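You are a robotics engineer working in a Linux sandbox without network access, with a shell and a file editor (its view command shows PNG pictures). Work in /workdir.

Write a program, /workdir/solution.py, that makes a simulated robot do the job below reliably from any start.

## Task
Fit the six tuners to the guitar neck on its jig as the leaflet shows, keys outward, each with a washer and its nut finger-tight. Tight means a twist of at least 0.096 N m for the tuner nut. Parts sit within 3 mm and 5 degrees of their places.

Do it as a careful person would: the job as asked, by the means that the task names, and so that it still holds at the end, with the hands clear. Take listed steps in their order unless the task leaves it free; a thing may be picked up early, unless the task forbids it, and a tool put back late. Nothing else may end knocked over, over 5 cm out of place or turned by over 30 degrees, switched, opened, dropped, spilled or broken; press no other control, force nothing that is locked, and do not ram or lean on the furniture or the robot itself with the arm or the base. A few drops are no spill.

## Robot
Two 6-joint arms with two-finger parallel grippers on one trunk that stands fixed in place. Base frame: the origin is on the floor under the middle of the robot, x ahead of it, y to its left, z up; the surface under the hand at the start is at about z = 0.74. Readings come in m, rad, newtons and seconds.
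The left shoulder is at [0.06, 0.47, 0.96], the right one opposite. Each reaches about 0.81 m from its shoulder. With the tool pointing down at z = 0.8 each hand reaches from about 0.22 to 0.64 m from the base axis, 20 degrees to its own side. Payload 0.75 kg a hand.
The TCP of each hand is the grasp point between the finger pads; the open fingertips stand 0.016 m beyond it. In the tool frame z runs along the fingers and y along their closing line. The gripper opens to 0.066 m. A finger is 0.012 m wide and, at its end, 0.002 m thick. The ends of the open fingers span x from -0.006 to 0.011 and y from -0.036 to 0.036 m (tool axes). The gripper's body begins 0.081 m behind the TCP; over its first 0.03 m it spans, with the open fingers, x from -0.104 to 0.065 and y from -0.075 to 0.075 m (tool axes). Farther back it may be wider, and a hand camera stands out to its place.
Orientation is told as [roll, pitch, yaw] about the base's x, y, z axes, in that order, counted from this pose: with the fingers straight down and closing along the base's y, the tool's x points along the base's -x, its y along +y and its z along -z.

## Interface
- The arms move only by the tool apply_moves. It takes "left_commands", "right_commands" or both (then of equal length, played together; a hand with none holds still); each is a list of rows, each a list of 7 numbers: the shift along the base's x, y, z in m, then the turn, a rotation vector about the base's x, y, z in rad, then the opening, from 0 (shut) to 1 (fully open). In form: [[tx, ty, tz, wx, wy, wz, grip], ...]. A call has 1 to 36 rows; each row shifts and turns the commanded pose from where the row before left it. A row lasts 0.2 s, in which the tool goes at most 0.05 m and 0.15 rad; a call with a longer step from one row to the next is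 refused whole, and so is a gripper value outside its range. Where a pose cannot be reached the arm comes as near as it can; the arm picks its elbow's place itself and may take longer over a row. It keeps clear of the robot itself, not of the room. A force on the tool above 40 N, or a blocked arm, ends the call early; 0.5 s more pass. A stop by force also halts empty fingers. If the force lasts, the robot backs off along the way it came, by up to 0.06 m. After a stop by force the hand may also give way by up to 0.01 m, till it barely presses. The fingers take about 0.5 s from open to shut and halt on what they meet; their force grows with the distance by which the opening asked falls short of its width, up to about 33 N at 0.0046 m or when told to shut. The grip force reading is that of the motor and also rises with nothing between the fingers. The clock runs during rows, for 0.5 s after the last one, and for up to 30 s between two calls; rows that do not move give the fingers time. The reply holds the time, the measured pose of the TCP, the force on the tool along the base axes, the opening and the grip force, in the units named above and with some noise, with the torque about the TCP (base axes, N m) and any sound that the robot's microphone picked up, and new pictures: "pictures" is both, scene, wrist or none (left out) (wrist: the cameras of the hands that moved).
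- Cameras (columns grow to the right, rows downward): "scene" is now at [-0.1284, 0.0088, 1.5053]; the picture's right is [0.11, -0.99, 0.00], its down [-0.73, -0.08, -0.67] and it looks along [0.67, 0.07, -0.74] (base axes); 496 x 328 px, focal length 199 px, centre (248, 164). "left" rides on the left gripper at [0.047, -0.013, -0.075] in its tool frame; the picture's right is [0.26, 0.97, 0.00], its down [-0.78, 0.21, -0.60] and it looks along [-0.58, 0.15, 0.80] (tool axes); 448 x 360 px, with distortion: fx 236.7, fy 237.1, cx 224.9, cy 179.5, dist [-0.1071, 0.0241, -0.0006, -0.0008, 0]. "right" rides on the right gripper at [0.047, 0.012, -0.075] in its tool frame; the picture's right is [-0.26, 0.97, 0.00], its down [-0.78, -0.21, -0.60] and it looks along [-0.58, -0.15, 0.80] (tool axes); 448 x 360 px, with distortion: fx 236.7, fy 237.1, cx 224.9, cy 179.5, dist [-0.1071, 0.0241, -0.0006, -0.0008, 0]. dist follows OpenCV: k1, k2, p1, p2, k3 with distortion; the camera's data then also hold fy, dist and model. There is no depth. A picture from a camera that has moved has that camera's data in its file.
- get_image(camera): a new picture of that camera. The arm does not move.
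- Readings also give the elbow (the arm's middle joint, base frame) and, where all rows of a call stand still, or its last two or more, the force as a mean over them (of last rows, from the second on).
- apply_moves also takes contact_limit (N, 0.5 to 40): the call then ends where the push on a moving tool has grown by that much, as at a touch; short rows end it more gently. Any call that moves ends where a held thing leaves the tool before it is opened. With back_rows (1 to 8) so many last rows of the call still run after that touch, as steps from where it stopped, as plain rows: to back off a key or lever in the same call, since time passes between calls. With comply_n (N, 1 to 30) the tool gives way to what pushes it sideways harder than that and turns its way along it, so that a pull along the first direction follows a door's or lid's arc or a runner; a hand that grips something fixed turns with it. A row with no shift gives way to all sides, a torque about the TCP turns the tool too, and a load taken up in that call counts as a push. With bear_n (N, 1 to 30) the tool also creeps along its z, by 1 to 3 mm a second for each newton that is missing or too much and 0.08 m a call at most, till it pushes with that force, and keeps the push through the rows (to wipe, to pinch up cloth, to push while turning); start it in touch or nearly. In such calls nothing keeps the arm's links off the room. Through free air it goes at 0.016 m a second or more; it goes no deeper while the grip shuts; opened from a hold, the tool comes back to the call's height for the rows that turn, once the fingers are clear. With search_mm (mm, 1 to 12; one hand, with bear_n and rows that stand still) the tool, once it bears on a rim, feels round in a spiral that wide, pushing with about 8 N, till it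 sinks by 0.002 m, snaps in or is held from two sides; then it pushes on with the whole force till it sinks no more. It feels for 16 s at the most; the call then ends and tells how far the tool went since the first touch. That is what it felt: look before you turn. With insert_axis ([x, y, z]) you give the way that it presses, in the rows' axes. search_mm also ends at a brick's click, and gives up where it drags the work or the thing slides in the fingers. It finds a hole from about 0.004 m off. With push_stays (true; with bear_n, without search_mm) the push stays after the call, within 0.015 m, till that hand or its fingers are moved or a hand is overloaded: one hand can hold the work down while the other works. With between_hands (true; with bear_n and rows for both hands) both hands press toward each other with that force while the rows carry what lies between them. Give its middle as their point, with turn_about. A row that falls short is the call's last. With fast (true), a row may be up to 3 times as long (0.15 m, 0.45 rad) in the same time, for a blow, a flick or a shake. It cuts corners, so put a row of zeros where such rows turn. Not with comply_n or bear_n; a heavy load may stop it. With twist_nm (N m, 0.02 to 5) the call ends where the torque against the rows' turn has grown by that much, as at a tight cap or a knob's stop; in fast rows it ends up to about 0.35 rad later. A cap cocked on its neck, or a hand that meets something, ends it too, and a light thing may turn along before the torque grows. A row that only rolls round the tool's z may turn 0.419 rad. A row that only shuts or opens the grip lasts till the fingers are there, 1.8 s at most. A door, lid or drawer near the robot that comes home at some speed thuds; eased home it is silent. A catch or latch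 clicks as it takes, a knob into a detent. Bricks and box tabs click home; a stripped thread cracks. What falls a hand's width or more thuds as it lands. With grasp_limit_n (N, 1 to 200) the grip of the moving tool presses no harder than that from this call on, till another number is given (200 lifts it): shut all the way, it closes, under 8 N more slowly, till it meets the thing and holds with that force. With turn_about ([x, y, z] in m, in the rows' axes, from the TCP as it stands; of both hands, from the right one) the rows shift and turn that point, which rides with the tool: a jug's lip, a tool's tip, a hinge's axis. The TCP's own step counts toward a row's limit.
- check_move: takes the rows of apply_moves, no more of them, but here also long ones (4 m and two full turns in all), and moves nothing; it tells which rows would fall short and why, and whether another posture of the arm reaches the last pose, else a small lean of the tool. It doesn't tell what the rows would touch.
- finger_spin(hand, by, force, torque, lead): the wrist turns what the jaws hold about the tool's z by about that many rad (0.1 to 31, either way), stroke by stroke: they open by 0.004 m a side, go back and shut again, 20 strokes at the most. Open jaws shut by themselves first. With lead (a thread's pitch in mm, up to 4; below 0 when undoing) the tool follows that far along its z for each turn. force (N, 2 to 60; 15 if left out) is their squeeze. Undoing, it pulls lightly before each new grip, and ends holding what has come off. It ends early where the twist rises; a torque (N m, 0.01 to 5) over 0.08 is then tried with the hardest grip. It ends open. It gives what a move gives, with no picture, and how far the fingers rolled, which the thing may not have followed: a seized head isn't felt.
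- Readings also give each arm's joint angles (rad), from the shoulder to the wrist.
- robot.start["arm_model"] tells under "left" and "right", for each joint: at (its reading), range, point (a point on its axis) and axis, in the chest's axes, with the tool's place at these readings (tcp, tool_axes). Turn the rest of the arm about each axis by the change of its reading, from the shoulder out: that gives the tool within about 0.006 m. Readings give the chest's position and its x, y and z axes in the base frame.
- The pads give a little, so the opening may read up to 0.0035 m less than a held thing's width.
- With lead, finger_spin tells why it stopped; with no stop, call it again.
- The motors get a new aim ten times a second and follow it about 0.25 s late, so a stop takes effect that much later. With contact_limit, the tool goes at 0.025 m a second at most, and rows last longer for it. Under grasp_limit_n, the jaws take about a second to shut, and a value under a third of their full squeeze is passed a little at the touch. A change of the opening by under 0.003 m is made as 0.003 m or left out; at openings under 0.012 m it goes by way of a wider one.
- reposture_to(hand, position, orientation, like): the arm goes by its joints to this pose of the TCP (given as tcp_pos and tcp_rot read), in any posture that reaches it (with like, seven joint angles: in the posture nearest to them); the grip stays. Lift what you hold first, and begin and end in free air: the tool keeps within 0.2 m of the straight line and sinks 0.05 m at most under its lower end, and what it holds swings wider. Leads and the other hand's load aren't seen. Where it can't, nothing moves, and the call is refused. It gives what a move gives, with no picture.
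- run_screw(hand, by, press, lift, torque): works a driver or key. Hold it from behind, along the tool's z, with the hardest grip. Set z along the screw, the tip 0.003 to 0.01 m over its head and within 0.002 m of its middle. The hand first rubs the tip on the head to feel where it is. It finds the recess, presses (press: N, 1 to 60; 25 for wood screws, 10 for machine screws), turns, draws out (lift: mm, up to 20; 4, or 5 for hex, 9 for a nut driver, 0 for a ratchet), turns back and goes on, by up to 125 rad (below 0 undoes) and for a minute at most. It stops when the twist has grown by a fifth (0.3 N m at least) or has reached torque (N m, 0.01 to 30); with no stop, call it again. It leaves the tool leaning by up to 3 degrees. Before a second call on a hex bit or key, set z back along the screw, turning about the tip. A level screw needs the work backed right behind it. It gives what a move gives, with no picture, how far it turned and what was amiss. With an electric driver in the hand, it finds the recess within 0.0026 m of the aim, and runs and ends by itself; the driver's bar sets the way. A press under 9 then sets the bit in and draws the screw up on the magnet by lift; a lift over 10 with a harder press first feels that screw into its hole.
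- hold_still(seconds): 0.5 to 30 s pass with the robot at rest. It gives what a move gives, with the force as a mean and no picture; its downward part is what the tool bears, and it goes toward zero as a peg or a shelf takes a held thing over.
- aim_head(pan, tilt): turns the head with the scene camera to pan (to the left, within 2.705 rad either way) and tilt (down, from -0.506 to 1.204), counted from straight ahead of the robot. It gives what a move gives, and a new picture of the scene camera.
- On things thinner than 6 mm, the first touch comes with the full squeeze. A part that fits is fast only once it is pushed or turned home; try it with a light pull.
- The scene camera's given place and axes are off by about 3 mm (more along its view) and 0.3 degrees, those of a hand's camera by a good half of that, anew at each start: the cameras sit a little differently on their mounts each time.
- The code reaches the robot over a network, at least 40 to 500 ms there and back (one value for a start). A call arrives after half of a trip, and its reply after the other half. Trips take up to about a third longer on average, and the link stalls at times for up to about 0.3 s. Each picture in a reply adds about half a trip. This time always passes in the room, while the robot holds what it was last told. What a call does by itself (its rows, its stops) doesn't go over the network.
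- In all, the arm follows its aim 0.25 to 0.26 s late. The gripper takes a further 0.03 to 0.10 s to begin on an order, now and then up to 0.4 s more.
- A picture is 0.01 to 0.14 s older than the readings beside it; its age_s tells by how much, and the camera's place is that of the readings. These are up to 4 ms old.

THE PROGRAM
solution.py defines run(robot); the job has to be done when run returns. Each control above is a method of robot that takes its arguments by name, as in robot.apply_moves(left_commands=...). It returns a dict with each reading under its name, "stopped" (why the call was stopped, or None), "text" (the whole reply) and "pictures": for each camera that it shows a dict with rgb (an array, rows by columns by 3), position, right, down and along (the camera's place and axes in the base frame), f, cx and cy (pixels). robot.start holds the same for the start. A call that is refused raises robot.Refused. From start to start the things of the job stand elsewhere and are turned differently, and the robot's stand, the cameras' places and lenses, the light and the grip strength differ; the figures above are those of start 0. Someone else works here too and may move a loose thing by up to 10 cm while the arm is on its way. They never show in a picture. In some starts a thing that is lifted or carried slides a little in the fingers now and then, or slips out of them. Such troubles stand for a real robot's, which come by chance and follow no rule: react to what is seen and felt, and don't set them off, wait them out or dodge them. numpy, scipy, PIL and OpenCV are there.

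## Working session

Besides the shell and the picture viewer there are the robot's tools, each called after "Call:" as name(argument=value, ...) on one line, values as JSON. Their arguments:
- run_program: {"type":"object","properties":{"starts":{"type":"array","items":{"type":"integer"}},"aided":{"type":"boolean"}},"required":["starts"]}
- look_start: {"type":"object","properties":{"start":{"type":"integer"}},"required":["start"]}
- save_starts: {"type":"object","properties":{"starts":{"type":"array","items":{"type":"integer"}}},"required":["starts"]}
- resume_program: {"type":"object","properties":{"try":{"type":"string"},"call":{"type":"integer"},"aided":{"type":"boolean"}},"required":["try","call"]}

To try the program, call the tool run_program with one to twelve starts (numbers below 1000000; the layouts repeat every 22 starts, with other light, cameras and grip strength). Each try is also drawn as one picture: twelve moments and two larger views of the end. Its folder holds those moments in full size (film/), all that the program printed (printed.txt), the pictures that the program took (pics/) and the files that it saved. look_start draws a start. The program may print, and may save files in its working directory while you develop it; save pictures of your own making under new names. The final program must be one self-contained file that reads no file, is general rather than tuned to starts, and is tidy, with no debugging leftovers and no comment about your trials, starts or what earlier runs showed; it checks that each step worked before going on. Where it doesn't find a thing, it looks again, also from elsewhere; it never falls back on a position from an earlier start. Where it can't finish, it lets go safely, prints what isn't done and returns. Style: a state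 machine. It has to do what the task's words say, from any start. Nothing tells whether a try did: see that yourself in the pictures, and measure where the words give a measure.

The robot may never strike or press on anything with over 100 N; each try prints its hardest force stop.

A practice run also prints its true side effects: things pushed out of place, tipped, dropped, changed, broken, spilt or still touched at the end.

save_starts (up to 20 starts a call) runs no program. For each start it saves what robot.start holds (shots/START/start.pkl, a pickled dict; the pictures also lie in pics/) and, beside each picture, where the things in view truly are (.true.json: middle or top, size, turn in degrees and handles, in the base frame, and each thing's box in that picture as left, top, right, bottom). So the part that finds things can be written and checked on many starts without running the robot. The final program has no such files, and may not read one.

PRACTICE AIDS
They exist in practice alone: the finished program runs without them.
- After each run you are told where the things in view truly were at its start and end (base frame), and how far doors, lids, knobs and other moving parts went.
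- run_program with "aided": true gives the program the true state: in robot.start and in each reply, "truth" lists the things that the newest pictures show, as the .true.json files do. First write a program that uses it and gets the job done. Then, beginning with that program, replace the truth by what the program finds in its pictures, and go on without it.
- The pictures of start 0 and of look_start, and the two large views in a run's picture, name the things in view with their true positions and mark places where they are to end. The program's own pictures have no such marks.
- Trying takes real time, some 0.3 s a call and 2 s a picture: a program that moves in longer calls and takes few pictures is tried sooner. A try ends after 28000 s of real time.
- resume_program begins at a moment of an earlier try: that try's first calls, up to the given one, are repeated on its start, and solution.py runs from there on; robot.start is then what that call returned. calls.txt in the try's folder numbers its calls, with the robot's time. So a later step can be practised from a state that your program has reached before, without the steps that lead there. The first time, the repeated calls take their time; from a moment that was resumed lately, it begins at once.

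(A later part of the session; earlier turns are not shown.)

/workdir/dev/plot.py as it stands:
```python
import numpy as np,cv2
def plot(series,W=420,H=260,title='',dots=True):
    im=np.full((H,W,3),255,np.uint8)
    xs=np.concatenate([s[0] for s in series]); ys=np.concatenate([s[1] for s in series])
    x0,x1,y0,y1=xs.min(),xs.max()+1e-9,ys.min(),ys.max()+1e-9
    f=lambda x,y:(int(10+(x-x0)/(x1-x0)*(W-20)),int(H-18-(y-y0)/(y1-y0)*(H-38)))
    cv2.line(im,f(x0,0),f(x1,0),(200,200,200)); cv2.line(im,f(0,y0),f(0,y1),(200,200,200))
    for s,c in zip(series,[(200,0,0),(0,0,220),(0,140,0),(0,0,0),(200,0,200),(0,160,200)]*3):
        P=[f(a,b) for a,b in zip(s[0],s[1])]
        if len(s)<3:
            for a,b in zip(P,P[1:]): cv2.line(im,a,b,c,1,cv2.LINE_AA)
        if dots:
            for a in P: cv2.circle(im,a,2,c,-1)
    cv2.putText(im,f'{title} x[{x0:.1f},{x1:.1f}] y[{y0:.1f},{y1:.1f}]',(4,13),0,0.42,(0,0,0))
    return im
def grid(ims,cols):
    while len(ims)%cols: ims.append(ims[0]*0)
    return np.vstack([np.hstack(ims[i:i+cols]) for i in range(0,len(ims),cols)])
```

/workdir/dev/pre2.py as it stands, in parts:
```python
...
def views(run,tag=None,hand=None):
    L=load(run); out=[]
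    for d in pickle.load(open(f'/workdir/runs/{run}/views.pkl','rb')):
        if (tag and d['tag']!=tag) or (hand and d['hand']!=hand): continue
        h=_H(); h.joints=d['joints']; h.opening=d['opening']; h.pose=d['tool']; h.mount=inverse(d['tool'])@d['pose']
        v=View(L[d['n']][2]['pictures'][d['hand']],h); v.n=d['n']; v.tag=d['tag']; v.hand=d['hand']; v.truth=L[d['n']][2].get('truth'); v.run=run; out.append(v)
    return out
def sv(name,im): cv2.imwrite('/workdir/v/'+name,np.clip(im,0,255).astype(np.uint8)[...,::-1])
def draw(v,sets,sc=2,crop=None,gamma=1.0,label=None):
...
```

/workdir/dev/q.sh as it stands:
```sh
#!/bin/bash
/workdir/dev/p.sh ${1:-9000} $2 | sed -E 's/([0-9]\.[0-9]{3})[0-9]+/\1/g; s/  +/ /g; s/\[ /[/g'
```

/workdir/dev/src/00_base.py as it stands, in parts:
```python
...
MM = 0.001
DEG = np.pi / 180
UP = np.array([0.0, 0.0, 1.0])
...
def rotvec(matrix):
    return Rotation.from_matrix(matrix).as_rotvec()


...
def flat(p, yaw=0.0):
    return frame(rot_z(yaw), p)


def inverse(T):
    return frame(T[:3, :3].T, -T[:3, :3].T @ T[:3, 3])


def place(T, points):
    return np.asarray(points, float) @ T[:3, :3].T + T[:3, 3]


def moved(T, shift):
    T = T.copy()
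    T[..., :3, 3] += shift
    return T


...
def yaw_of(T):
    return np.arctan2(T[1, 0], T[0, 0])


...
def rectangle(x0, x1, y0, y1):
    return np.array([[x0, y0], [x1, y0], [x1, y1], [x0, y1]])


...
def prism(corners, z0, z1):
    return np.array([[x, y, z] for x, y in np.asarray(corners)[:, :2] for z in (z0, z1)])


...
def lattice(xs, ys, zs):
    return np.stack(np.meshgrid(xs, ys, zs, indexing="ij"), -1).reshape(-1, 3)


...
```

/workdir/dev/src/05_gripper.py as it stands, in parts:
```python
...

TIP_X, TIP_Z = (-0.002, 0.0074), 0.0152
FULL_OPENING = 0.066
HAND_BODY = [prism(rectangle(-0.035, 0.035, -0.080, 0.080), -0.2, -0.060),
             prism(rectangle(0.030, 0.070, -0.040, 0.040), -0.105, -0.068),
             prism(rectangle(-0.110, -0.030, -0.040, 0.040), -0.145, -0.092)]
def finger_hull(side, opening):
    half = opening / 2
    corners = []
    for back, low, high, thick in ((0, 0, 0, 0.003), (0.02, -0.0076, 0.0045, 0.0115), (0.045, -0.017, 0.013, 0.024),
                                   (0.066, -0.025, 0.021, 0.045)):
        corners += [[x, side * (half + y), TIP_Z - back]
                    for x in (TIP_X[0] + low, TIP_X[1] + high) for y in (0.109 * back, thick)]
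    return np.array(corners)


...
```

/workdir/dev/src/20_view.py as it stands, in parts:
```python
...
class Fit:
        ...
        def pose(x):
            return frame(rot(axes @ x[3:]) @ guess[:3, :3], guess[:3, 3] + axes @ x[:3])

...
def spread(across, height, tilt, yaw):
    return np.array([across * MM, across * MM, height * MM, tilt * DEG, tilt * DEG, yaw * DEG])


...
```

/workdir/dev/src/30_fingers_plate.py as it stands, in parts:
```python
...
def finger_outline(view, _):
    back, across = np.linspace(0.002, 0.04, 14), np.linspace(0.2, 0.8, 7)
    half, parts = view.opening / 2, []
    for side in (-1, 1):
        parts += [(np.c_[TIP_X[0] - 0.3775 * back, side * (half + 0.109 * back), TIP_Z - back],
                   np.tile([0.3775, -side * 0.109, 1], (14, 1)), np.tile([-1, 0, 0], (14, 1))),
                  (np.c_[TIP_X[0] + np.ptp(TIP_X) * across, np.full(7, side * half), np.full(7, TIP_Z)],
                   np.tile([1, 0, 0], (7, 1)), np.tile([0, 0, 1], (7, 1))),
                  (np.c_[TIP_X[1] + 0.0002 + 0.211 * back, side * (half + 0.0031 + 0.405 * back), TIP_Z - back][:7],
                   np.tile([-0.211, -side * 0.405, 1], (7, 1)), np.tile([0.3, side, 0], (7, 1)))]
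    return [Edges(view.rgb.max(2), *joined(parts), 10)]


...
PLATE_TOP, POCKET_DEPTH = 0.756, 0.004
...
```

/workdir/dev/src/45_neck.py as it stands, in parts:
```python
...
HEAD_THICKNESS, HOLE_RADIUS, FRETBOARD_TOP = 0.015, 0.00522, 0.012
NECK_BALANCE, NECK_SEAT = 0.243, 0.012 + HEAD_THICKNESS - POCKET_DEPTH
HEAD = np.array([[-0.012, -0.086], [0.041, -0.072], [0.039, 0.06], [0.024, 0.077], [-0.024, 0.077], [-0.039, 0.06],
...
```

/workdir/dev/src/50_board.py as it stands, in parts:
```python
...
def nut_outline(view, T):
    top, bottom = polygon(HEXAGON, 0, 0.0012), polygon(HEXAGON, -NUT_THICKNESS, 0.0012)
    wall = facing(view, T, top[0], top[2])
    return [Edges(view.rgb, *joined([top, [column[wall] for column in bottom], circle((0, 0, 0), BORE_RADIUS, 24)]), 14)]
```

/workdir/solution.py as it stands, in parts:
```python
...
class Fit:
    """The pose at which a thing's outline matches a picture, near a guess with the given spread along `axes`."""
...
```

```bash
cd /workdir/dev && cat w1.py; echo ------; cat w6.py; echo ------; cat w7.py; echo -----; cat r1.py; echo -----; cat pre2.py mv.py lay.py main.py p.sh
```

```text
def tr(robot,name):
    return [(t['centre'],t.get('tilt'),t.get('foot_top_z'),t.get('turn')) for t in truths(robot,name)]
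def fetch(job,peg,thick,width,G,az,lean,seat,tag):
    room,hand=job.room,job.right
    part=room.board@flat(peg)
    best=max(az,key=lambda a:hand.margin(part@tool_at(-UP*thick/2,attitude(a*DEG,lean*DEG),G))-0.3*abs(wrap(a*DEG+yaw_of(part))))
    grip=tool_at(-UP*thick/2,attitude(best*DEG,lean*DEG),G)
    hand.grip=(width+0.01)/FULL_OPENING
    TAG[0]=tag+'_over'
    hand.travel(raised(part@grip,0.02)); v=hand.look()
    f=Fit(v,board_outline,room.board,spread(3,2,0.3,1)); print('board',f.share,f.count,(f.pose[:3,3]-room.board[:3,3])*1e3)
    part=f.pose@flat(peg)
    hand.go(raised(part@grip,0.003),0.008); print(hand.settle(part@grip,G,across=0.3*MM,height=0.5*MM))
    TAG[0]=tag+'_at'; hand.look()
    hand.set_opening(0,grasp_limit_n=15); print('op',hand.opening)
    hand.look()
    held=inverse(hand.pose)@part
    TAG[0]=tag+'_up'
    hand.go(raised(hand.pose,0.02),0.005); hand.look()
    yaw=yaw_of(part)
    goal=flat(room.seat(seat)[:3,3],yaw)
    for h in (0.06,0.05,0.043):
        T=raised(goal,h)@inverse(held)
        (hand.travel if h==0.06 else hand.go)(T); print(h,hand.settle(T,held[:3,3],across=0.3*MM)); TAG[0]=tag+'_post'; hand.look()
    return goal,held
@dev
def run(job,name):
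    room,hand,robot=job.room,job.right,job.robot
    TAG[0]='head'; job.look_at(room.neck[:3,3],0.15,[hand])
    print(truths(robot,'washer')[:1],truths(robot,'tuner')[:1],set(t['name'] for t in robot.last['truth']))
    TAG[0]='board'; v=job.look_at(room.board[:3,3],0.18,[hand]); f=locate_board(v,room.board); print(f.share,f.pose[:3,3]-room.board[:3,3]); room.board=level(f.pose,BOARD_TOP)
    goal,held=fetch(job,WASHER_PEGS[0],WASHER_THICKNESS,0.018,np.array([0.0025,0,0.013]),range(0,360,10),0,5,'washer')
    for h in (37,35,33,31.5,30):
        print(h,hand.settle(raised(goal,h*MM)@inverse(held),held[:3,3],across=0.3*MM,height=0.5*MM,angle=9,tries=4),hand.opening); TAG[0]='washer_down'; hand.look()
    hand.set_opening(0.026); hand.look(); hand.go(raised(hand.pose,0.03),0.01); TAG[0]='washer_done'; hand.look()
    print(tr(robot,'washer'))
    goal,held=fetch(job,NUT_PEGS[0],NUT_THICKNESS,0.014,np.array([0,0,0.0132]),(0,60,120,180,240,300),0,5,'nut') if 0 else fetch(job,NUT_PEGS[0],NUT_THICKNESS,0.014,np.array([0,0,0.0132]),(30,90,150,210,270,330),0,5,'nut')
    job.goal,job.held=goal,held
    checkpoint(job,'choose_washer'); print('ck',robot.n)
------
PAD=np.array([0.0027,0,0.0092])
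def tips_at(point,yaw,lean):
    return tool_at(point+UP*(0.006*np.cos(lean)+0.0047*abs(np.sin(lean))),attitude(yaw,lean),PAD)
def tr(robot,name):
    return [(t['centre'][2],t.get('tilt'),t.get('yaw')) for t in truths(robot,name) if t['centre'][2]>0.77]
@dev
def run(job,name):
    room,hand,robot=job.room,job.right,job.robot
    goal,held=job.goal,job.held
    P=held[:3,3]; foot=goal[:3,3]
    def st(l):
        T=hand.pose; e=place(T,PAD)-foot; low=min(place(T,[[TIP_X[0],0,TIP_Z],[TIP_X[1],0,TIP_Z]])[:,2])-foot[2]
        print(l,'xy',e[:2]*1e3,'tip %.1f'%(low*1e3),'yaw %.1f'%(yaw_of(T@frame(rot_y(np.pi)))/DEG),'op %.1f'%(hand.opening*1e3),hand.reply['right_grasp_force'],'Fz',hand.reply['right_ft_force'][2],'M',hand.reply['right_moment'],tr(robot,'tuner nut'),'t',hand.reply['time'])
    for k in range(4):
        e=hand.error(goal@inverse(held),P); hand.nudge(np.r_[0.7*e[:2],-1.2*MM],P)
    st('down')
    hand.set_opening(0.03,grasp_limit_n=200); hand.go(raised(hand.pose,0.025))
    phase=yaw_of(hand.pose@frame(rot_y(np.pi)))/DEG
    lean=LEAN*DEG
    def at(a,h): return tips_at(foot+UP*h*MM,a*DEG,lean)
    def arc(a,b,h0,h1):
        n=int(abs(b-a)/7.6)+1; return [at(a+(b-a)*k/n,h0+(h1-h0)*k/n) for k in range(1,n+1)]
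    mid=hand.joints[0]/DEG
    y0=mid+SPAN/2; y0+=wrap(phase-y0,60)
    print('y0',y0,[round(float(hand.margin(at(a,30))),2) for a in (y0,y0-SPAN/2,y0-SPAN)])
    hand.travel(at(y0,50)); hand.go(at(y0,36),0.005)
    turned_=0; TAG[0]='spin'
    while turned_<2600:
        h=float(np.interp(turned_,[0,1800],[32.5,29.2]))
        n=robot.n; ok=hand.settle(at(y0,h),PAD,across=1.3*MM,height=np.interp(turned_,[900,1800],[1.6,0.7])*MM,angle=3*DEG); st('%d set %d'%(turned_,robot.n-n))
        if turned_%600==0: hand.look()
        start=hand.pose
        hand.set_opening(0)
        r=hand.follow(arc(y0,y0-SPAN,h-2,h-3),since=start,twist_nm=TW); st('      turned')
        if r['stopped']:
            for k in range(3): print(hand.note(robot.hold_still(seconds=0.5))['right_moment'])
            if turned_>1700: break
        now=yaw_of(hand.pose@frame(rot_y(np.pi)))/DEG; did=wrap(y0-now-SPAN/2,360)+SPAN/2
        turned_+=SPAN if not r['stopped'] else round(did)
        hand.set_opening(0.03)
        hand.follow(arc(y0-did,y0,h+3,h+1),since=None if r['stopped'] else at(y0-SPAN,h-3))
        if r['stopped']: y0+=wrap(now-y0,60)
    checkpoint(job,'choose_washer'); print('ck',robot.n)
    a=y0-wrap(y0-yaw_of(hand.pose@frame(rot_y(np.pi)))/DEG-180,360)-180; last=None
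    for k in range(8):
        a-=3; T=at(a,h-2); hand.follow([T],since=last); last=T; st('more')
        print('   ',np.mean([hand.note(robot.hold_still(seconds=0.5))['right_moment'] for _ in range(3)],0))
        if not 0.0125<hand.opening<0.0146: break
    hand.set_opening(0.03); hand.go(raised(hand.pose,0.03)); hand.look(); st('end')
------
PAD=np.array([0.0027,0,0.0092])
def tips_at(point,yaw,lean):
    return tool_at(point+UP*(0.006*np.cos(lean)+0.0047*abs(np.sin(lean))),attitude(yaw,lean),PAD)
@dev
def run(job,name):
    room,robot=job.room,job.robot
    foot=place(room.plate,[0,-0.019,-POCKET_DEPTH])
    for hand,cases in ((job.right,((0,0),(0,150),(20,150),(40,150),(-20,10),(-35,10),(-45,10))),(job.left,((0,-20),(-25,-20),(-40,-30)))):
      job.take(hand)
      for lean,yaw in cases:
        def at(h): return tips_at(foot+UP*h*MM,yaw*DEG,lean*DEG)
        def low(): return (min(place(hand.pose,[[x,s*0.007,TIP_Z] for x in TIP_X for s in(-1,1)])[:,2])-foot[2])*1e3
        print(hand.name,lean,yaw,'margin %.2f'%hand.margin(at(26)),'clear %.1f'%(1e3*Shape(0.014).clearance(at(30),np.vstack([place(room.seat(k),TUNER_POINTS) for k in range(6)]))))
        if hand.margin(at(26))<0: continue
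        hand.grip=0.014/0.066
        hand.travel(at(36)); hand.settle(at(30),PAD,across=1.5*MM); out=[]
        for k in range(8):
            hand.nudge(UP*-0.9*MM,PAD); out.append('%.1f(%.0f)'%(low(),hand.reply[hand.name+'_ft_force'][2]))
        print('   ',*out)
        hand.go(raised(hand.pose,0.02))
-----
from pre2 import *
import io
def ck(run,n):
    name,hands,state=pickle.load(open(f'/workdir/runs/{run}/ck/{n}.pkl','rb')); return state['room'][2],state
room,st=ck('025_start7',502)
plate=room['plate']; board=room['board']
def posts_outline(view,T):
    feet=SEATS-UP*POCKET_DEPTH
    return [Edges(view.rgb,*joined([post_edges(view,T,f) for f in feet]+[flanks(view,T,f,0.0047,0.029,0.032) for f in feet]),14)]
V=views('025_start7')+views('031_start7')[:3]+views('026_start7')[8:11]; ims=[]
for v in V:
    pts=[]; s='%d %s'%(v.n,v.tag)
    if v.tag in('washer_at','washer_up','washer_post','nut_at','nut_up','nut_post') :
        w=v.tag[0]=='w'; G=[0.0025,0,0.013] if w else [0,0,0.0132]
        g=flat(place(v.tool,G)+UP*(0.0008 if w else 0.0031),yaw_of(v.tool)+np.pi/2); o=washer_outline if w else nut_outline
        f=Fit(v,o,g,spread(2,0.5,3,5),(5,3,2,1.5,1.5)); pts.append(place(f.pose,o(v,f.pose)[0].points))
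        s+=' ring n%d %.2f %s %s'%(f.count,f.share,(place(inverse(v.tool),f.pose[:3,3])-place(inverse(v.tool),g[:3,3]))*1e3,rotvec(f.pose[:3,:3]@g[:3,:3].T)/DEG)
        v.hide(place(f.pose,cylinder(0.009 if w else 0.008,-0.0016 if w else -0.0063,0)),1)
    if v.tag in('head','washer_post','nut_post','washer_done','spin'):
        f=Fit(v,posts_outline,plate,spread(2,0.5,0.1,0.3),(5,3,2,1.5,1.5)); pts.append(place(f.pose,posts_outline(v,f.pose)[0].points))
        s+=' posts n%d %.2f %s'%(f.count,f.share,(place(f.pose,SEATS[5])-place(plate,SEATS[5]))*1e3)
    if pts: print(s); ims.append(draw(v,pts,2,(place(v.tool,[0,0,0.018]),75),0.8))
sv('t.png',grid(ims,5))
-----
import glob,pickle,sys
for _f in sorted(glob.glob('/workdir/dev/src/*.py')): exec(open(_f).read())
from plot import plot,grid
np.set_printoptions(suppress=True,linewidth=200,precision=2)
def load(run): return pickle.load(open(f'/workdir/runs/{run}/log.pkl','rb'))
class _H: pass
def views(run,tag=None,hand=None):
    L=load(run); out=[]
    for d in pickle.load(open(f'/workdir/runs/{run}/views.pkl','rb')):
        if (tag and d['tag']!=tag) or (hand and d['hand']!=hand): continue
        h=_H(); h.joints=d['joints']; h.opening=d['opening']; h.pose=d['tool']; h.mount=inverse(d['tool'])@d['pose']
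        v=View(L[d['n']][2]['pictures'][d['hand']],h); v.n=d['n']; v.tag=d['tag']; v.hand=d['hand']; v.truth=L[d['n']][2].get('truth'); v.run=run; out.append(v)
    return out
def sv(name,im): cv2.imwrite('/workdir/v/'+name,np.clip(im,0,255).astype(np.uint8)[...,::-1])
def draw(v,sets,sc=2,crop=None,gamma=1.0,label=None):
    im=cv2.resize((255*(v.rgb/255)**gamma).astype(np.uint8),None,fx=sc,fy=sc,interpolation=cv2.INTER_CUBIC)
    for P,c in zip(sets,[(0,255,0),(0,255,255),(255,0,255),(255,255,0),(60,120,255)]*9):
        if len(P):
            for q in v.project(P): cv2.circle(im,tuple(np.clip(np.round((q+.5)*sc-.5),-9999,9999).astype(int)),1,c,-1)
    if crop is not None:
        c,r=crop; u=np.round((v.project(np.array(c))+.5)*sc).astype(int); r=int(r*sc); im=cv2.copyMakeBorder(im,2*r,2*r,2*r,2*r,0); u=np.clip(u,-r,[448*sc+r,360*sc+r]).astype(int); im=im[u[1]+r:u[1]+3*r,u[0]+r:u[0]+3*r]
    im=np.ascontiguousarray(im[::-1,::-1]); cv2.putText(im,str(label if label is not None else getattr(v,'n','')),(3,14),0,0.5,(255,255,0)); return im
from pre2 import *
import sys
V=views(sys.argv[1]); tags=sys.argv[2].split(',') if len(sys.argv)>2 and sys.argv[2] else None
V=[v for v in V if not tags or v.tag in tags]
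if len(sys.argv)>3: V=V[eval('slice(%s)'%sys.argv[3])]
ims=[draw(v,[],2,(place(v.tool,[0,0,0.018]),48),0.8,label='%d %s'%(v.n,v.tag)) for v in V[:40]]
sv('t.png',grid(ims,8))
from pre2 import *
import json
out={}
for s in range(20):
    S=pickle.load(open(f'/workdir/shots/{s}/start.pkl','rb')); v=View(S['pictures']['scene'])
    P,sc=PLATE_PATTERN.search(v,is_red(v)*100.,flat([0.48,0,PLATE_TOP]),np.array([0.2,0.3]),(0,))
    T=[]
    for f in glob.glob(f'/workdir/shots/{s}/**/*.true.json',recursive=True):
        j=json.load(open(f)); T+=j if isinstance(j,list) else j.get('things',[])
    b=[t for t in T if t['name']=='peg board']; n=[t for t in T if t['name']=='guitar neck']
    sh={h:np.add(S['arm_model'][h]['point'][1],S['chest position']) for h in('left','right')}
    seats=place(P,SEATS); D={h:norm((seats-sh[h])[:,:2],1) for h in sh}
    bc=np.array(b[0]['centre']) if b else np.full(3,np.nan)
    print(s,'sc %.2f'%sc,(P[:2,3]*1e3).round(),'z',sh['left'][2].round(3),'R',(D['right']*1e3).astype(int),'L',(D['left']*1e3).astype(int),'best max %d'%(np.minimum(D['left'],D['right']).max()*1e3),'board',(bc[:2]*1e3).round(),b[0]['yaw'] if b else '', 'dR %.0f dL %.0f'%tuple(norm((bc-sh[h])[:2])*1e3 for h in('right','left')))
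    out[s]=dict(plate=P,board=b[0] if b else None,neck=n[0] if n else None)
pickle.dump(out,open('lay.pkl','wb'))
@dev
def run(job,name):
    drive(job,name)
#!/bin/bash
# ./p.sh [nbytes] [prefix]
cd /workdir/runs; p=${2:-$(ls -d [0-9]* | tail -1 | cut -d_ -f1)}; for d in ${p}_*; do echo "#### $d"; head -c ${1:-6000} $d/out.txt; done
```

```bash
cd /workdir/dev && python3 r1.py && python3 lay.py && ls ../runs | tail -20
```

```text
3 head posts n151 0.56 [ 0.38 -0.1  -0.08]
14 washer_at ring n48 0.79 [-1.55 -0.23  0.39] [ 0.85  3.28 -1.13]
16 washer_at ring n26 0.55 [-1.6  -1.24 -0.17] [-1.52 -1.82  0.03]
18 washer_up ring n38 0.84 [-2.1  -0.83 -0.05] [-4.12  0.51  0.01]
24 washer_post ring n37 0.82 [-2.06 -0.83 -0.02] [-4.37  0.68 -0.01] posts n92 0.56 [ 0.19  0.38 -0.2 ]
32 washer_post ring n34 0.76 [-2.08 -0.81 -0.02] [-4.37  0.87  0.01] posts n56 0.61 [ 0.2   0.5  -0.38]
35 washer_post ring n39 0.87 [-2.18 -0.96  0.02] [-3.8   1.43 -0.02] posts n37 0.55 [0.12 0.4  0.04]
63 washer_done posts n76 0.45 [0.06 0.2  0.35]
75 nut_at ring n42 0.54 [ 0.3  -0.04 -0.01] [-0.41 -1.39 -1.67]
77 nut_at ring n22 0.45 [-0.02 -0.2  -0.03] [-1.09 -1.24 -0.45]
79 nut_up ring n18 0.38 [-0.24 -0.41 -0.02] [-0.04 -1.66  0.33]
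95 nut_post ring n19 0.38 [0.1  0.1  0.08] [0.33 1.02 2.59] posts n70 0.52 [ 0.22  0.79 -0.17]
106 nut_post ring n15 0.31 [0.26 0.28 0.03] [ 0.97  0.6  -1.  ] posts n70 0.58 [0.06 0.34 0.2 ]
112 nut_post ring n23 0.46 [ 0.04 -0.03  0.  ] [1.26 0.1  1.07] posts n62 0.61 [0.08 0.28 0.06]
10 spin posts n91 0.58 [-0.23 -0.02  0.17]
67 spin posts n77 0.49 [0.56 0.69 0.07]
123 spin posts n88 0.56 [-0.01  0.51  0.02]
18 spin posts n98 0.63 [ 0.27 -0.47 -0.08]
20 spin posts n90 0.45 [-0.16 -0.89 -0.05]
22 spin posts n87 0.44 [-0.18 -0.74 -0.26]
0 sc 0.78 [551. -81.] z 0.96 R [669 632 646 607 624 583] L [727 693 754 721 783 751] best max 669 board [nan nan]  dR nan dL nan
1 sc 0.79 [495. -30.] z 0.96 R [663 629 636 601 610 574] L [652 617 679 646 708 676] best max 652 board [nan nan]  dR nan dL nan
2 sc 0.78 [452. 118.] z 0.96 R [752 725 720 692 690 661] L [521 482 545 508 570 535] best max 570 board [nan nan]  dR nan dL nan
3 sc 0.78 [502. -35.] z 0.96 R [664 630 638 602 612 575] L [660 625 687 654 716 684] best max 660 board [nan nan]  dR nan dL nan
4 sc 0.82 [441. -79.] z 0.96 R [590 557 563 528 538 501] L [652 622 682 654 713 686] best max 590 board [nan nan]  dR nan dL nan
5 sc 0.78 [449. -86.] z 0.96 R [591 557 564 528 539 502] L [662 632 693 664 723 696] best max 591 board [nan nan]  dR nan dL nan
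6 sc 0.81 [394. 120.] z 0.96 R [723 699 690 665 658 632] L [475 439 501 467 528 496] best max 528 board [nan nan]  dR nan dL nan
7 sc 0.79 [390. -32.] z 0.96 R [593 565 563 533 534 502] L [584 555 614 587 646 620] best max 584 board [nan nan]  dR nan dL nan
8 sc 0.82 [437.  72.] z 0.96 R [705 678 674 646 644 614] L [539 503 565 531 592 560] best max 592 board [nan nan]  dR nan dL nan
9 sc 0.77 [443. -84.] z 0.96 R [588 555 561 526 536 499] L [657 628 688 659 718 691] best max 588 board [nan nan]  dR nan dL nan
10 sc 0.79 [392. 117.] z 0.96 R [719 696 686 662 654 628] L [476 439 501 467 529 497] best max 529 board [nan nan]  dR nan dL nan
11 sc 0.81 [395. -32.] z 0.96 R [596 568 566 536 538 506] L [587 558 617 590 649 622] best max 587 board [nan nan]  dR nan dL nan
12 sc 0.78 [438.  22.] z 0.96 R [665 636 635 605 606 575] L [574 541 602 570 631 600] best max 606 board [nan nan]  dR nan dL nan
13 sc 0.75 [548.  19.] z 0.96 R [735 701 708 673 683 646] L [658 620 683 646 708 673] best max 683 board [nan nan]  dR nan dL nan
14 sc 0.75 [444.  70.] z 0.96 R [707 680 677 648 647 617] L [546 509 572 537 599 566] best max 599 board [nan nan]  dR nan dL nan
15 sc 0.84 [489.  65.] z 0.96 R [730 701 701 670 673 640] L [583 545 608 572 634 599] best max 634 board [nan nan]  dR nan dL nan
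16 sc 0.71 [494. -35.] z 0.96 R [658 625 632 596 606 569] L [654 620 682 650 711 679] best max 654 board [nan nan]  dR nan dL nan
17 sc 0.81 [392.  26.] z 0.96 R [642 615 610 583 580 551] L [540 508 569 539 599 571] best max 580 board [nan nan]  dR nan dL nan
18 sc 0.82 [396. -33.] z 0.96 R [596 567 566 536 538 506] L [588 559 619 591 650 623] best max 588 board [nan nan]  dR nan dL nan
19 sc 0.78 [446.  19.] z 0.96 R [668 638 638 607 610 577] L [582 548 610 577 638 607] best max 610 board [nan nan]  dR nan dL nan
022_start0
022_start11
022_start13
022_start15
022_start18
022_start19
022_start2
022_start6
022_start8
023_start13
023_start7
024_start7
025_start7
026_start7
027_start7
028_start7
029_start7
030_start7
031_start7
032_start7
```

View /workdir/start0/pics/000_scene.png

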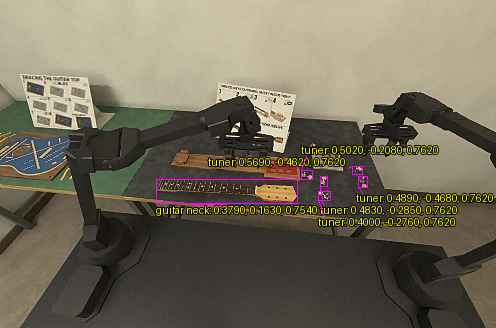

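View /workdir/v/t.png

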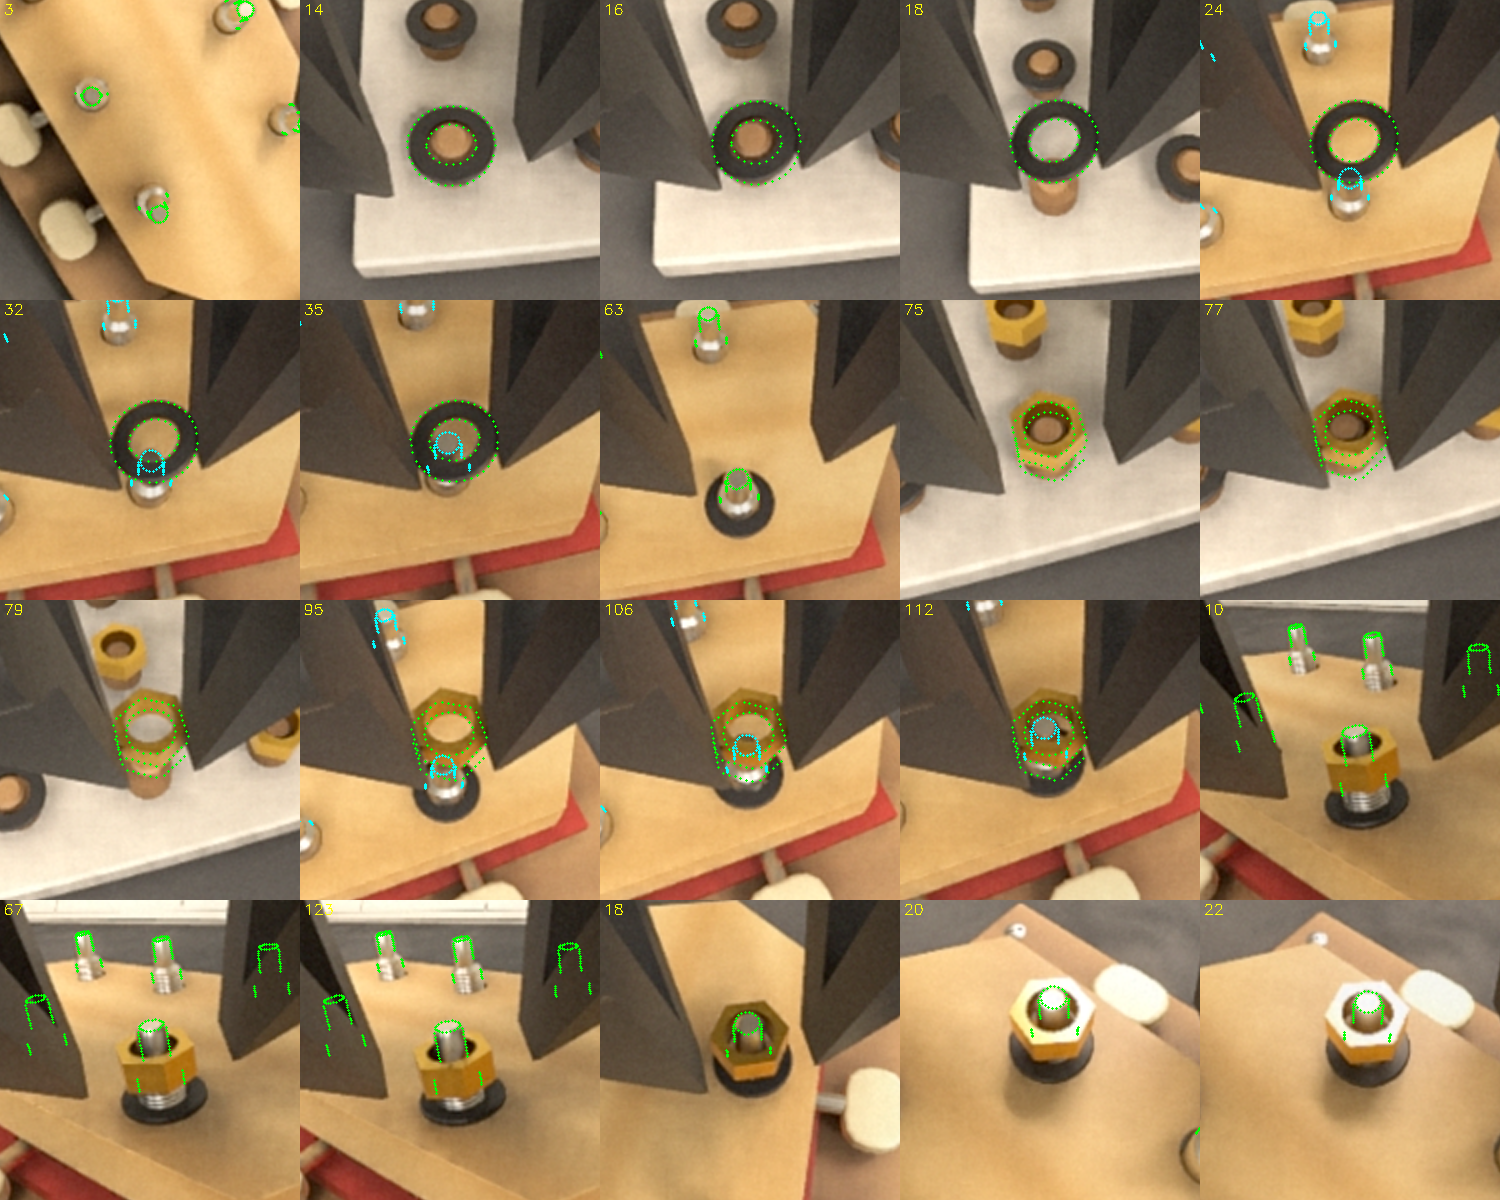

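```bash
cd /workdir/dev && python3 - <<'E'
import re
def sub(f,a,b):
    s=open(f).read(); assert a in s,(f,a); open(f,'w').write(s.replace(a,b))
sub('src/45_neck.py','NECK_BALANCE, NECK_SEAT = 0.243, 0.012 + HEAD_THICKNESS - POCKET_DEPTH','NECK_BALANCE, NECK_SEAT = 0.243, 0.022')
sub('src/05_gripper.py','''TIP_X, TIP_Z = (-0.002, 0.0074), 0.0152''','''TIP_X, TIP_Z = (-0.0025, 0.0094), 0.0152''')
sub('src/05_gripper.py','''(0.02, -0.0076, 0.0045, 0.0115), (0.045, -0.017, 0.013, 0.024),
                                   (0.066, -0.025, 0.021, 0.045)''','''(0.02, -0.0072, 0.0035, 0.0115), (0.045, -0.0165, 0.011, 0.024),
                                   (0.066, -0.0245, 0.019, 0.045)''')
sub('src/05_gripper.py','prism(rectangle(0.030, 0.070, -0.040, 0.040), -0.105, -0.068)','prism(rectangle(0.030, 0.067, -0.040, 0.040), -0.105, -0.075)')
sub('src/30_fingers_plate.py','''    half, parts = view.opening / 2, []''','''    (left, right), half, parts = (-0.002, 0.0074), view.opening / 2, []''')
s=open('src/30_fingers_plate.py').read()
s=s.replace('np.c_[TIP_X[0] - 0.3775','np.c_[left - 0.3775').replace('np.c_[TIP_X[0] + np.ptp(TIP_X) * across','np.c_[left + (right - left) * across').replace('np.c_[TIP_X[1] + 0.0002','np.c_[right + 0.0002')
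open('src/30_fingers_plate.py','w').write(s)
E
grep -n "TIP_X" src/*; cat > r2.py <<'E'
from pre2 import *
import time
V=views('025_start7'); ims=[]
for v in V:
    if v.tag in('nut_over','nut_at','nut_up','nut_post'):
        if v.tag=='nut_over': g=flat(place(v.tool,[0,0,0.0132])+UP*(0.0031-0.02),yaw_of(v.tool)+np.pi/2)
        else: g=flat(place(v.tool,[0,0,0.0132])+UP*(0.0031),yaw_of(v.tool)+np.pi/2)
        t=time.time()
        F=[Fit(v,nut_outline,moved(g,s*MM),spread(2,0.7,2,5),(3,2,1.5,1.5)) for s in lattice([-2,-1,0,1,2],[-1.5,0,1.5],[0])]
        F.sort(key=lambda f:-f.count)
        print(v.n,v.tag,'%.2f'%(time.time()-t))
        for f in F[:3]: print('   n%d %.2f'%(f.count,f.share),(place(inverse(v.tool),f.pose[:3,3])-place(inverse(v.tool),g[:3,3]))*1e3,rotvec(f.pose[:3,:3]@g[:3,:3].T)/DEG)
        f=F[0]; ims.append(draw(v,[place(f.pose,nut_outline(v,f.pose)[0].points)],5,(f.pose[:3,3],35),0.8))
sv('t.png',grid(ims,4))
E
python3 r2.py
```

```text
src/05_gripper.py:3:TIP_X, TIP_Z = (-0.0025, 0.0094), 0.0152
src/05_gripper.py:16:                    for x in (TIP_X[0] + low, TIP_X[1] + high) for y in (0.109 * back, thick)]
65 nut_over 0.20
   n40 0.51 [-2.3   0.46 -0.12] [-0.45 -0.97 -0.26]
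   n40 0.51 [-2.41  0.54 -0.03] [-0.55 -0.88 -1.31]
   n32 0.41 [0.73 0.56 0.2 ] [-0.07  0.08  0.18]
75 nut_at 0.17
   n75 0.96 [-1.95 -0.09 -0.54] [-0.31  0.18 -0.2 ]
   n75 0.96 [-1.93 -0.08 -0.56] [-0.32  0.19 -0.17]
   n75 0.96 [-1.96 -0.09 -0.51] [-0.34  0.17 -0.15]
77 nut_at 0.15
   n44 0.90 [-2.57 -0.69 -0.48] [-0.29 -0.37 -0.28]
   n44 0.90 [-2.55 -0.68 -0.51] [-0.35 -0.36 -0.25]
   n25 0.52 [-1.15  1.84 -0.3 ] [-0.79 -0.32  0.37]
79 nut_up 0.17
   n42 0.86 [-2.54 -0.72 -0.57] [-0.81 -0.5   0.41]
   n42 0.84 [-2.58 -0.73 -0.52] [-0.81 -0.55  0.38]
   n42 0.86 [-2.56 -0.72 -0.54] [-0.82 -0.52  0.44]
95 nut_post 0.17
   n42 0.86 [-2.48 -0.59 -0.62] [-0.62  0.01  0.84]
   n42 0.86 [-2.52 -0.59 -0.57] [-0.66 -0.07  0.9 ]
   n42 0.86 [-2.5  -0.58 -0.59] [-0.67 -0.04  0.93]
106 nut_post 0.19
   n39 0.78 [-2.65 -0.66 -0.46] [-0.67 -0.11  0.66]
   n37 0.74 [-2.65 -0.65 -0.47] [-0.71 -0.08  0.69]
   n21 0.43 [-1.58  1.48 -0.06] [-0.66 -0.23 -0.5 ]
112 nut_post 0.18
   n39 0.80 [-2.56 -0.72 -0.57] [-0.54 -0.33  0.15]
   n38 0.78 [-2.53 -0.7  -0.61] [-0.63 -0.37  0.21]
   n24 0.47 [-1.42 -2.98 -0.19] [-0.27 -0.44  0.64]
```

View /workdir/v/t.png

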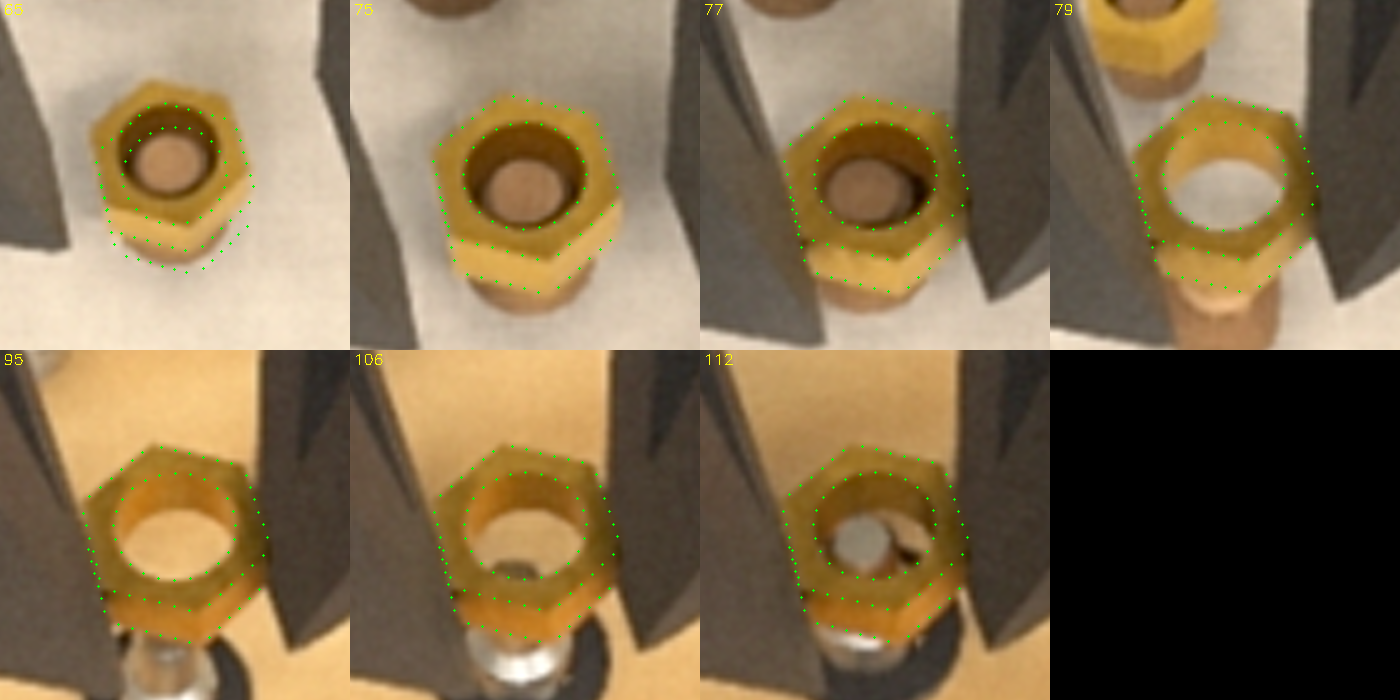

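```bash
cd /workdir/dev && ./q.sh 9000 030 | tail -42; ./q.sh 14000 031 | tail -30
```

```text
0 set 1 xy [-0.5 0.43] tip 33.4 yaw 172.7 op 30.4 0.0 Fz 3.2 M [-0.04, 0.08, -0.14] [(0.789, 0, -97.0)] t 617.4
 turned xy [0.84 0.69] tip 31.9 yaw -66.8 op 13.3 22.9 Fz -0.2 M [0.0, -0.06, 0.17] [(0.788, 1, 23.0)] t 629.9
240 set 3 xy [0.7 -0.09] tip 32.3 yaw 173.2 op 30.4 0.0 Fz -4.1 M [-0.1, -0.02, 0.13] [(0.788, 0, 24.0)] t 640.8
 turned xy [0.01 1.18] tip 31.7 yaw -66.7 op 13.3 23.2 Fz -1.4 M [-0.06, 0.01, 0.13] [(0.787, 0, 144.0)] t 652.5
480 set 3 xy [0.29 0.61] tip 32.4 yaw 173.5 op 30.4 0.0 Fz -1.0 M [-0.15, 0.07, 0.15] [(0.787, 0, 144.0)] t 663.6
 turned xy [-0.05 0.31] tip 30.8 yaw -67.2 op 13.3 22.8 Fz 0.2 M [0.07, -0.14, 0.14] [(0.787, 0, -97.0)] t 676.8
720 set 2 xy [-0.01 -0.06] tip 31.1 yaw 173.1 op 30.4 0.0 Fz -0.4 M [-0.1, 0.03, 0.15] [(0.787, 0, -97.0)] t 686.8
 turned xy [0.34 0.97] tip 30.6 yaw -66.9 op 13.3 22.8 Fz -3.7 M [-0.12, -0.02, 0.15] [(0.786, 1, 23.0)] t 697.7
960 set 2 xy [-0.01 -1.19] tip 29.8 yaw 173.3 op 30.4 0.1 Fz -3.3 M [-0.08, 0.04, 0.11] [(0.786, 0, 23.0)] t 707.7
 turned xy [0.24 0.38] tip 28.9 yaw -67.1 op 13.3 22.4 Fz -0.5 M [-0.07, 0.0, 0.16] [(0.785, 0, 144.0)] t 721.5
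1200 set 3 xy [-0.03 -0.79] tip 30.3 yaw 173.2 op 30.4 0.1 Fz -3.1 M [0.07, -0.09, 0.12] [(0.785, 0, 144.0)] t 732.4
 turned xy [0.62 0.89] tip 29.8 yaw -67.0 op 13.3 22.7 Fz -0.4 M [-0.04, 0.18, 0.07] [(0.785, 1, -97.0)] t 744.2
1440 set 3 xy [-0.66 -0.21] tip 29.0 yaw 173.3 op 30.4 0.1 Fz -3.7 M [-0.08, 0.03, 0.12] [(0.785, 0, -97.0)] t 755.0
 turned xy [0.21 0.14] tip 28.2 yaw -66.9 op 13.3 23.2 Fz -0.2 M [0.04, -0.08, 0.14] [(0.784, 1, 24.0)] t 767.2
1680 set 2 xy [0.83 -0.51] tip 29.5 yaw 173.3 op 30.4 0.0 Fz -4.0 M [0.06, -0.08, 0.06] [(0.784, 0, 24.0)] t 777.2
 turned xy [-0.53 1.34] tip 28.9 yaw -66.7 op 13.3 23.3 Fz -0.4 M [-0.08, -0.01, 0.14] [(0.783, 0, 144.0)] t 787.5
1920 set 3 xy [0.12 -0. ] tip 29.4 yaw 173.1 op 30.4 0.0 Fz -3.0 M [-0.04, -0.02, 0.16] [(0.783, 0, 144.0)] t 798.6
 turned xy [-0.01 1.12] tip 28.6 yaw -66.6 op 13.3 22.7 Fz -0.7 M [-0.05, 0.01, 0.24] [(0.783, 0, -96.0)] t 813.2
2160 set 2 xy [0.73 -0.87] tip 29.5 yaw 173.6 op 30.4 0.0 Fz -3.1 M [-0.14, 0.01, 0.16] [(0.783, 0, -96.0)] t 823.4
 [574] apply_moves stopped: stopped in row 4 (right hand): the torque grew by the amount asked; the commanded pose is now the measured one
 turned xy [0.33 0.34] tip 29.3 yaw 151.0 op 13.3 23.0 Fz -0.1 M [0.15, -0.01, -0.18] [(0.783, 0, -118.0)] t 826.7
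[0.19, -0.03, -0.12]
[0.19, -0.03, -0.16]
[0.16, -0.02, -0.16]
ck 577
more xy [0.45 0.37] tip 29.1 yaw 148.8 op 13.3 23.1 Fz 8.2 M [-0.13, -0.01, 0.35] [(0.783, 0, -118.0)] t 831.2
 [-0.14 -0.04 0.22]
more xy [0.55 0.39] tip 29.1 yaw 146.4 op 13.3 22.7 Fz 7.2 M [-0.19, -0.02, 0.4] [(0.783, 0, -120.0)] t 835.6
 [0.02 -0.17 0.24]
more xy [0.52 0.35] tip 29.1 yaw 143.0 op 13.6 22.6 Fz 7.1 M [-0.06, 0.18, 0.31] [(0.783, 0, -123.0)] t 840.1
 [0.09 0. 0.17]
more xy [0.55 0.34] tip 29.0 yaw 140.0 op 13.6 22.9 Fz 7.4 M [-0.13, 0.06, 0.36] [(0.783, 0, -125.0)] t 844.5
 [-0.01 -0.1 0.25]
more xy [0.64 0.43] tip 28.9 yaw 137.1 op 13.9 22.8 Fz 7.0 M [-0.17, 0.06, 0.37] [(0.783, 0, -125.0)] t 849.1
 [-0.01 -0.12 0.21]
more xy [0.62 0.45] tip 28.7 yaw 134.1 op 13.9 23.1 Fz 7.6 M [-0.22, 0.12, 0.3] [(0.783, 0, -126.0)] t 853.6
 [-0.14 -0.03 0.23]
more xy [0.69 0.31] tip 28.6 yaw 130.4 op 14.3 23.5 Fz 5.6 M [0.09, -0.01, 0.21] [(0.783, 0, -127.0)] t 858.0
 [0.15 -0.05 0.12]
more xy [0.59 0.31] tip 28.5 yaw 127.7 op 14.6 23.4 Fz 6.1 M [-0.17, 0.1, 0.3] [(0.783, 0, -127.0)] t 862.5
 [-0.08 -0.06 0.23]
end xy [-1.16 -2.9 ] tip 53.2 yaw 126.8 op 29.5 0.1 Fz -4.7 M [0.09, -0.03, 0.1] [(0.783, 0, -128.0)] t 868.2
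 turned xy [0.28 1.4 ] tip 29.6 yaw -6.6 op 13.3 23.2 Fz 4.7 M [-0.01, -0.08, 0.15] [(0.784, 0, 144.0)] t 950.2
2040 set 1 xy [-0.78 0.65] tip 29.5 yaw 50.3 op 30.1 0.0 Fz -3.0 M [-0.1, 0.07, -0.03] [(0.784, 0, 144.0)] t 955.5
 turned xy [-0.46 1.22] tip 29.1 yaw -6.3 op 13.3 23.1 Fz 3.5 M [0.0, -0.04, 0.2] [(0.784, 1, 85.0)] t 959.3
 [729] ["right hand out of reach, approached as far as the arm can: row 1 (row 1: the arm can't take that pose from this posture; short by 0.006 m and 0.035 rad)"]
2100 set 6 xy [0.76 0.47] tip 29.4 yaw 51.5 op 30.4 0.1 Fz 2.1 M [-0.11, 0.05, -0.12] [(0.784, 0, 84.0)] t 969.1
 turned xy [0.03 0.97] tip 28.9 yaw -7.1 op 13.3 23.1 Fz 4.2 M [0.01, -0.04, 0.2] [(0.784, 0, 23.0)] t 974.0
2160 set 2 xy [0.32 -1.03] tip 29.3 yaw 50.8 op 30.1 0.0 Fz 2.6 M [0.14, -0.08, -0.05] [(0.784, 0, 23.0)] t 980.3
 turned xy [0.13 1.13] tip 29.3 yaw -7.1 op 13.3 23.8 Fz 5.2 M [-0.1, -0.05, 0.24] [(0.784, 2, -36.0)] t 985.1
2220 set 5 xy [-0.25 0.74] tip 29.5 yaw 50.2 op 30.4 0.1 Fz 1.7 M [-0.11, 0.05, -0.02] [(0.784, 0, -36.0)] t 994.3
 turned xy [0.56 1.26] tip 29.1 yaw -6.6 op 13.3 23.0 Fz 4.6 M [-0.04, -0.03, 0.21] [(0.784, 1, -95.0)] t 999.5
2280 set 0 xy [0.36 -0.43] tip 28.6 yaw 50.8 op 30.4 0.1 Fz -5.6 M [-0.13, 0.04, -0.05] [(0.784, 0, -96.0)] t 1003.9
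 turned xy [-0.49 1.3 ] tip 29.0 yaw -7.3 op 13.3 23.0 Fz 4.3 M [-0.03, -0.05, 0.25] [(0.784, 1, -157.0)] t 1009.0
2340 set 2 xy [0.43 -0.15] tip 28.7 yaw 50.4 op 30.4 0.1 Fz 3.9 M [-0.13, 0.04, -0.03] [(0.784, 0, -157.0)] t 1015.1
 [760] ['heard: thud']
 turned xy [-0.65 0.72] tip 28.7 yaw -7.6 op 13.3 23.0 Fz 3.1 M [0.07, -0.04, 0.21] [(0.783, 0, 143.0)] t 1020.2
2400 set 0 xy [0.39 -0.51] tip 28.8 yaw 50.6 op 30.4 0.0 Fz -6.1 M [-0.13, 0.09, -0.05] [(0.783, 0, 143.0)] t 1024.7
 turned xy [-0.36 1.19] tip 28.9 yaw -6.8 op 13.3 23.1 Fz 3.2 M [0.0, -0.08, 0.18] [(0.783, 0, 84.0)] t 1028.5
2460 set 2 xy [0.25 -0.04] tip 29.6 yaw 50.7 op 30.4 0.0 Fz 1.3 M [-0.12, 0.06, -0.06] [(0.783, 0, 84.0)] t 1035.0
 turned xy [-0.16 1.29] tip 29.2 yaw -6.8 op 13.3 23.1 Fz 5.3 M [-0.03, -0.04, 0.17] [(0.783, 1, 23.0)] t 1040.1
2520 set 0 xy [0.33 -0.92] tip 29.6 yaw 50.6 op 30.4 0.1 Fz -6.5 M [-0.13, 0.06, -0.05] [(0.783, 0, 24.0)] t 1044.5
 turned xy [-0.77 1.28] tip 29.2 yaw -7.0 op 13.3 22.3 Fz 5.1 M [-0.01, -0.05, 0.18] [(0.783, 1, -36.0)] t 1050.0
2580 set 3 xy [0.6 0.1] tip 29.5 yaw 50.6 op 30.4 0.0 Fz 1.2 M [-0.1, 0.06, 0.04] [(0.783, 0, -36.0)] t 1057.2
 [783] ["right hand out of reach, approached as far as the arm can: row 1 (row 1: the arm can't take that pose from this posture; short by 0.009 m and 0.07 rad)"]
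 turned xy [0.44 0.06] tip 29.4 yaw 50.3 op 13.3 22.9 Fz 1.1 M [0.12, -0.12, 0.02] [(0.783, 2, -38.0)] t 1059.2
 [785] ["right hand out of reach, approached as far as the arm can: row 1 (row 1: the arm can't take that pose from this posture; short by 0.002 m and 0.122 rad)"]
ck 785
 [786] ["right hand out of reach, approached as far as the arm can: row 1 (row 1: the arm can't take that pose from this posture; short by 0.011 m and 0.052 rad)"]
more xy [0.62 -1.74] tip 28.4 yaw 50.2 op 30.4 0.1 Fz 2.1 M [-0.17, 0.12, 0.0] [(0.783, 0, -38.0)] t 1062.1
 [0.08 -0.05 0.01]
end xy [1.44 -2.84] tip 59.5 yaw 49.8 op 30.4 0.0 Fz -5.8 M [0.08, -0.05, 0.01] [(0.783, 0, -38.0)] t 1067.6
```

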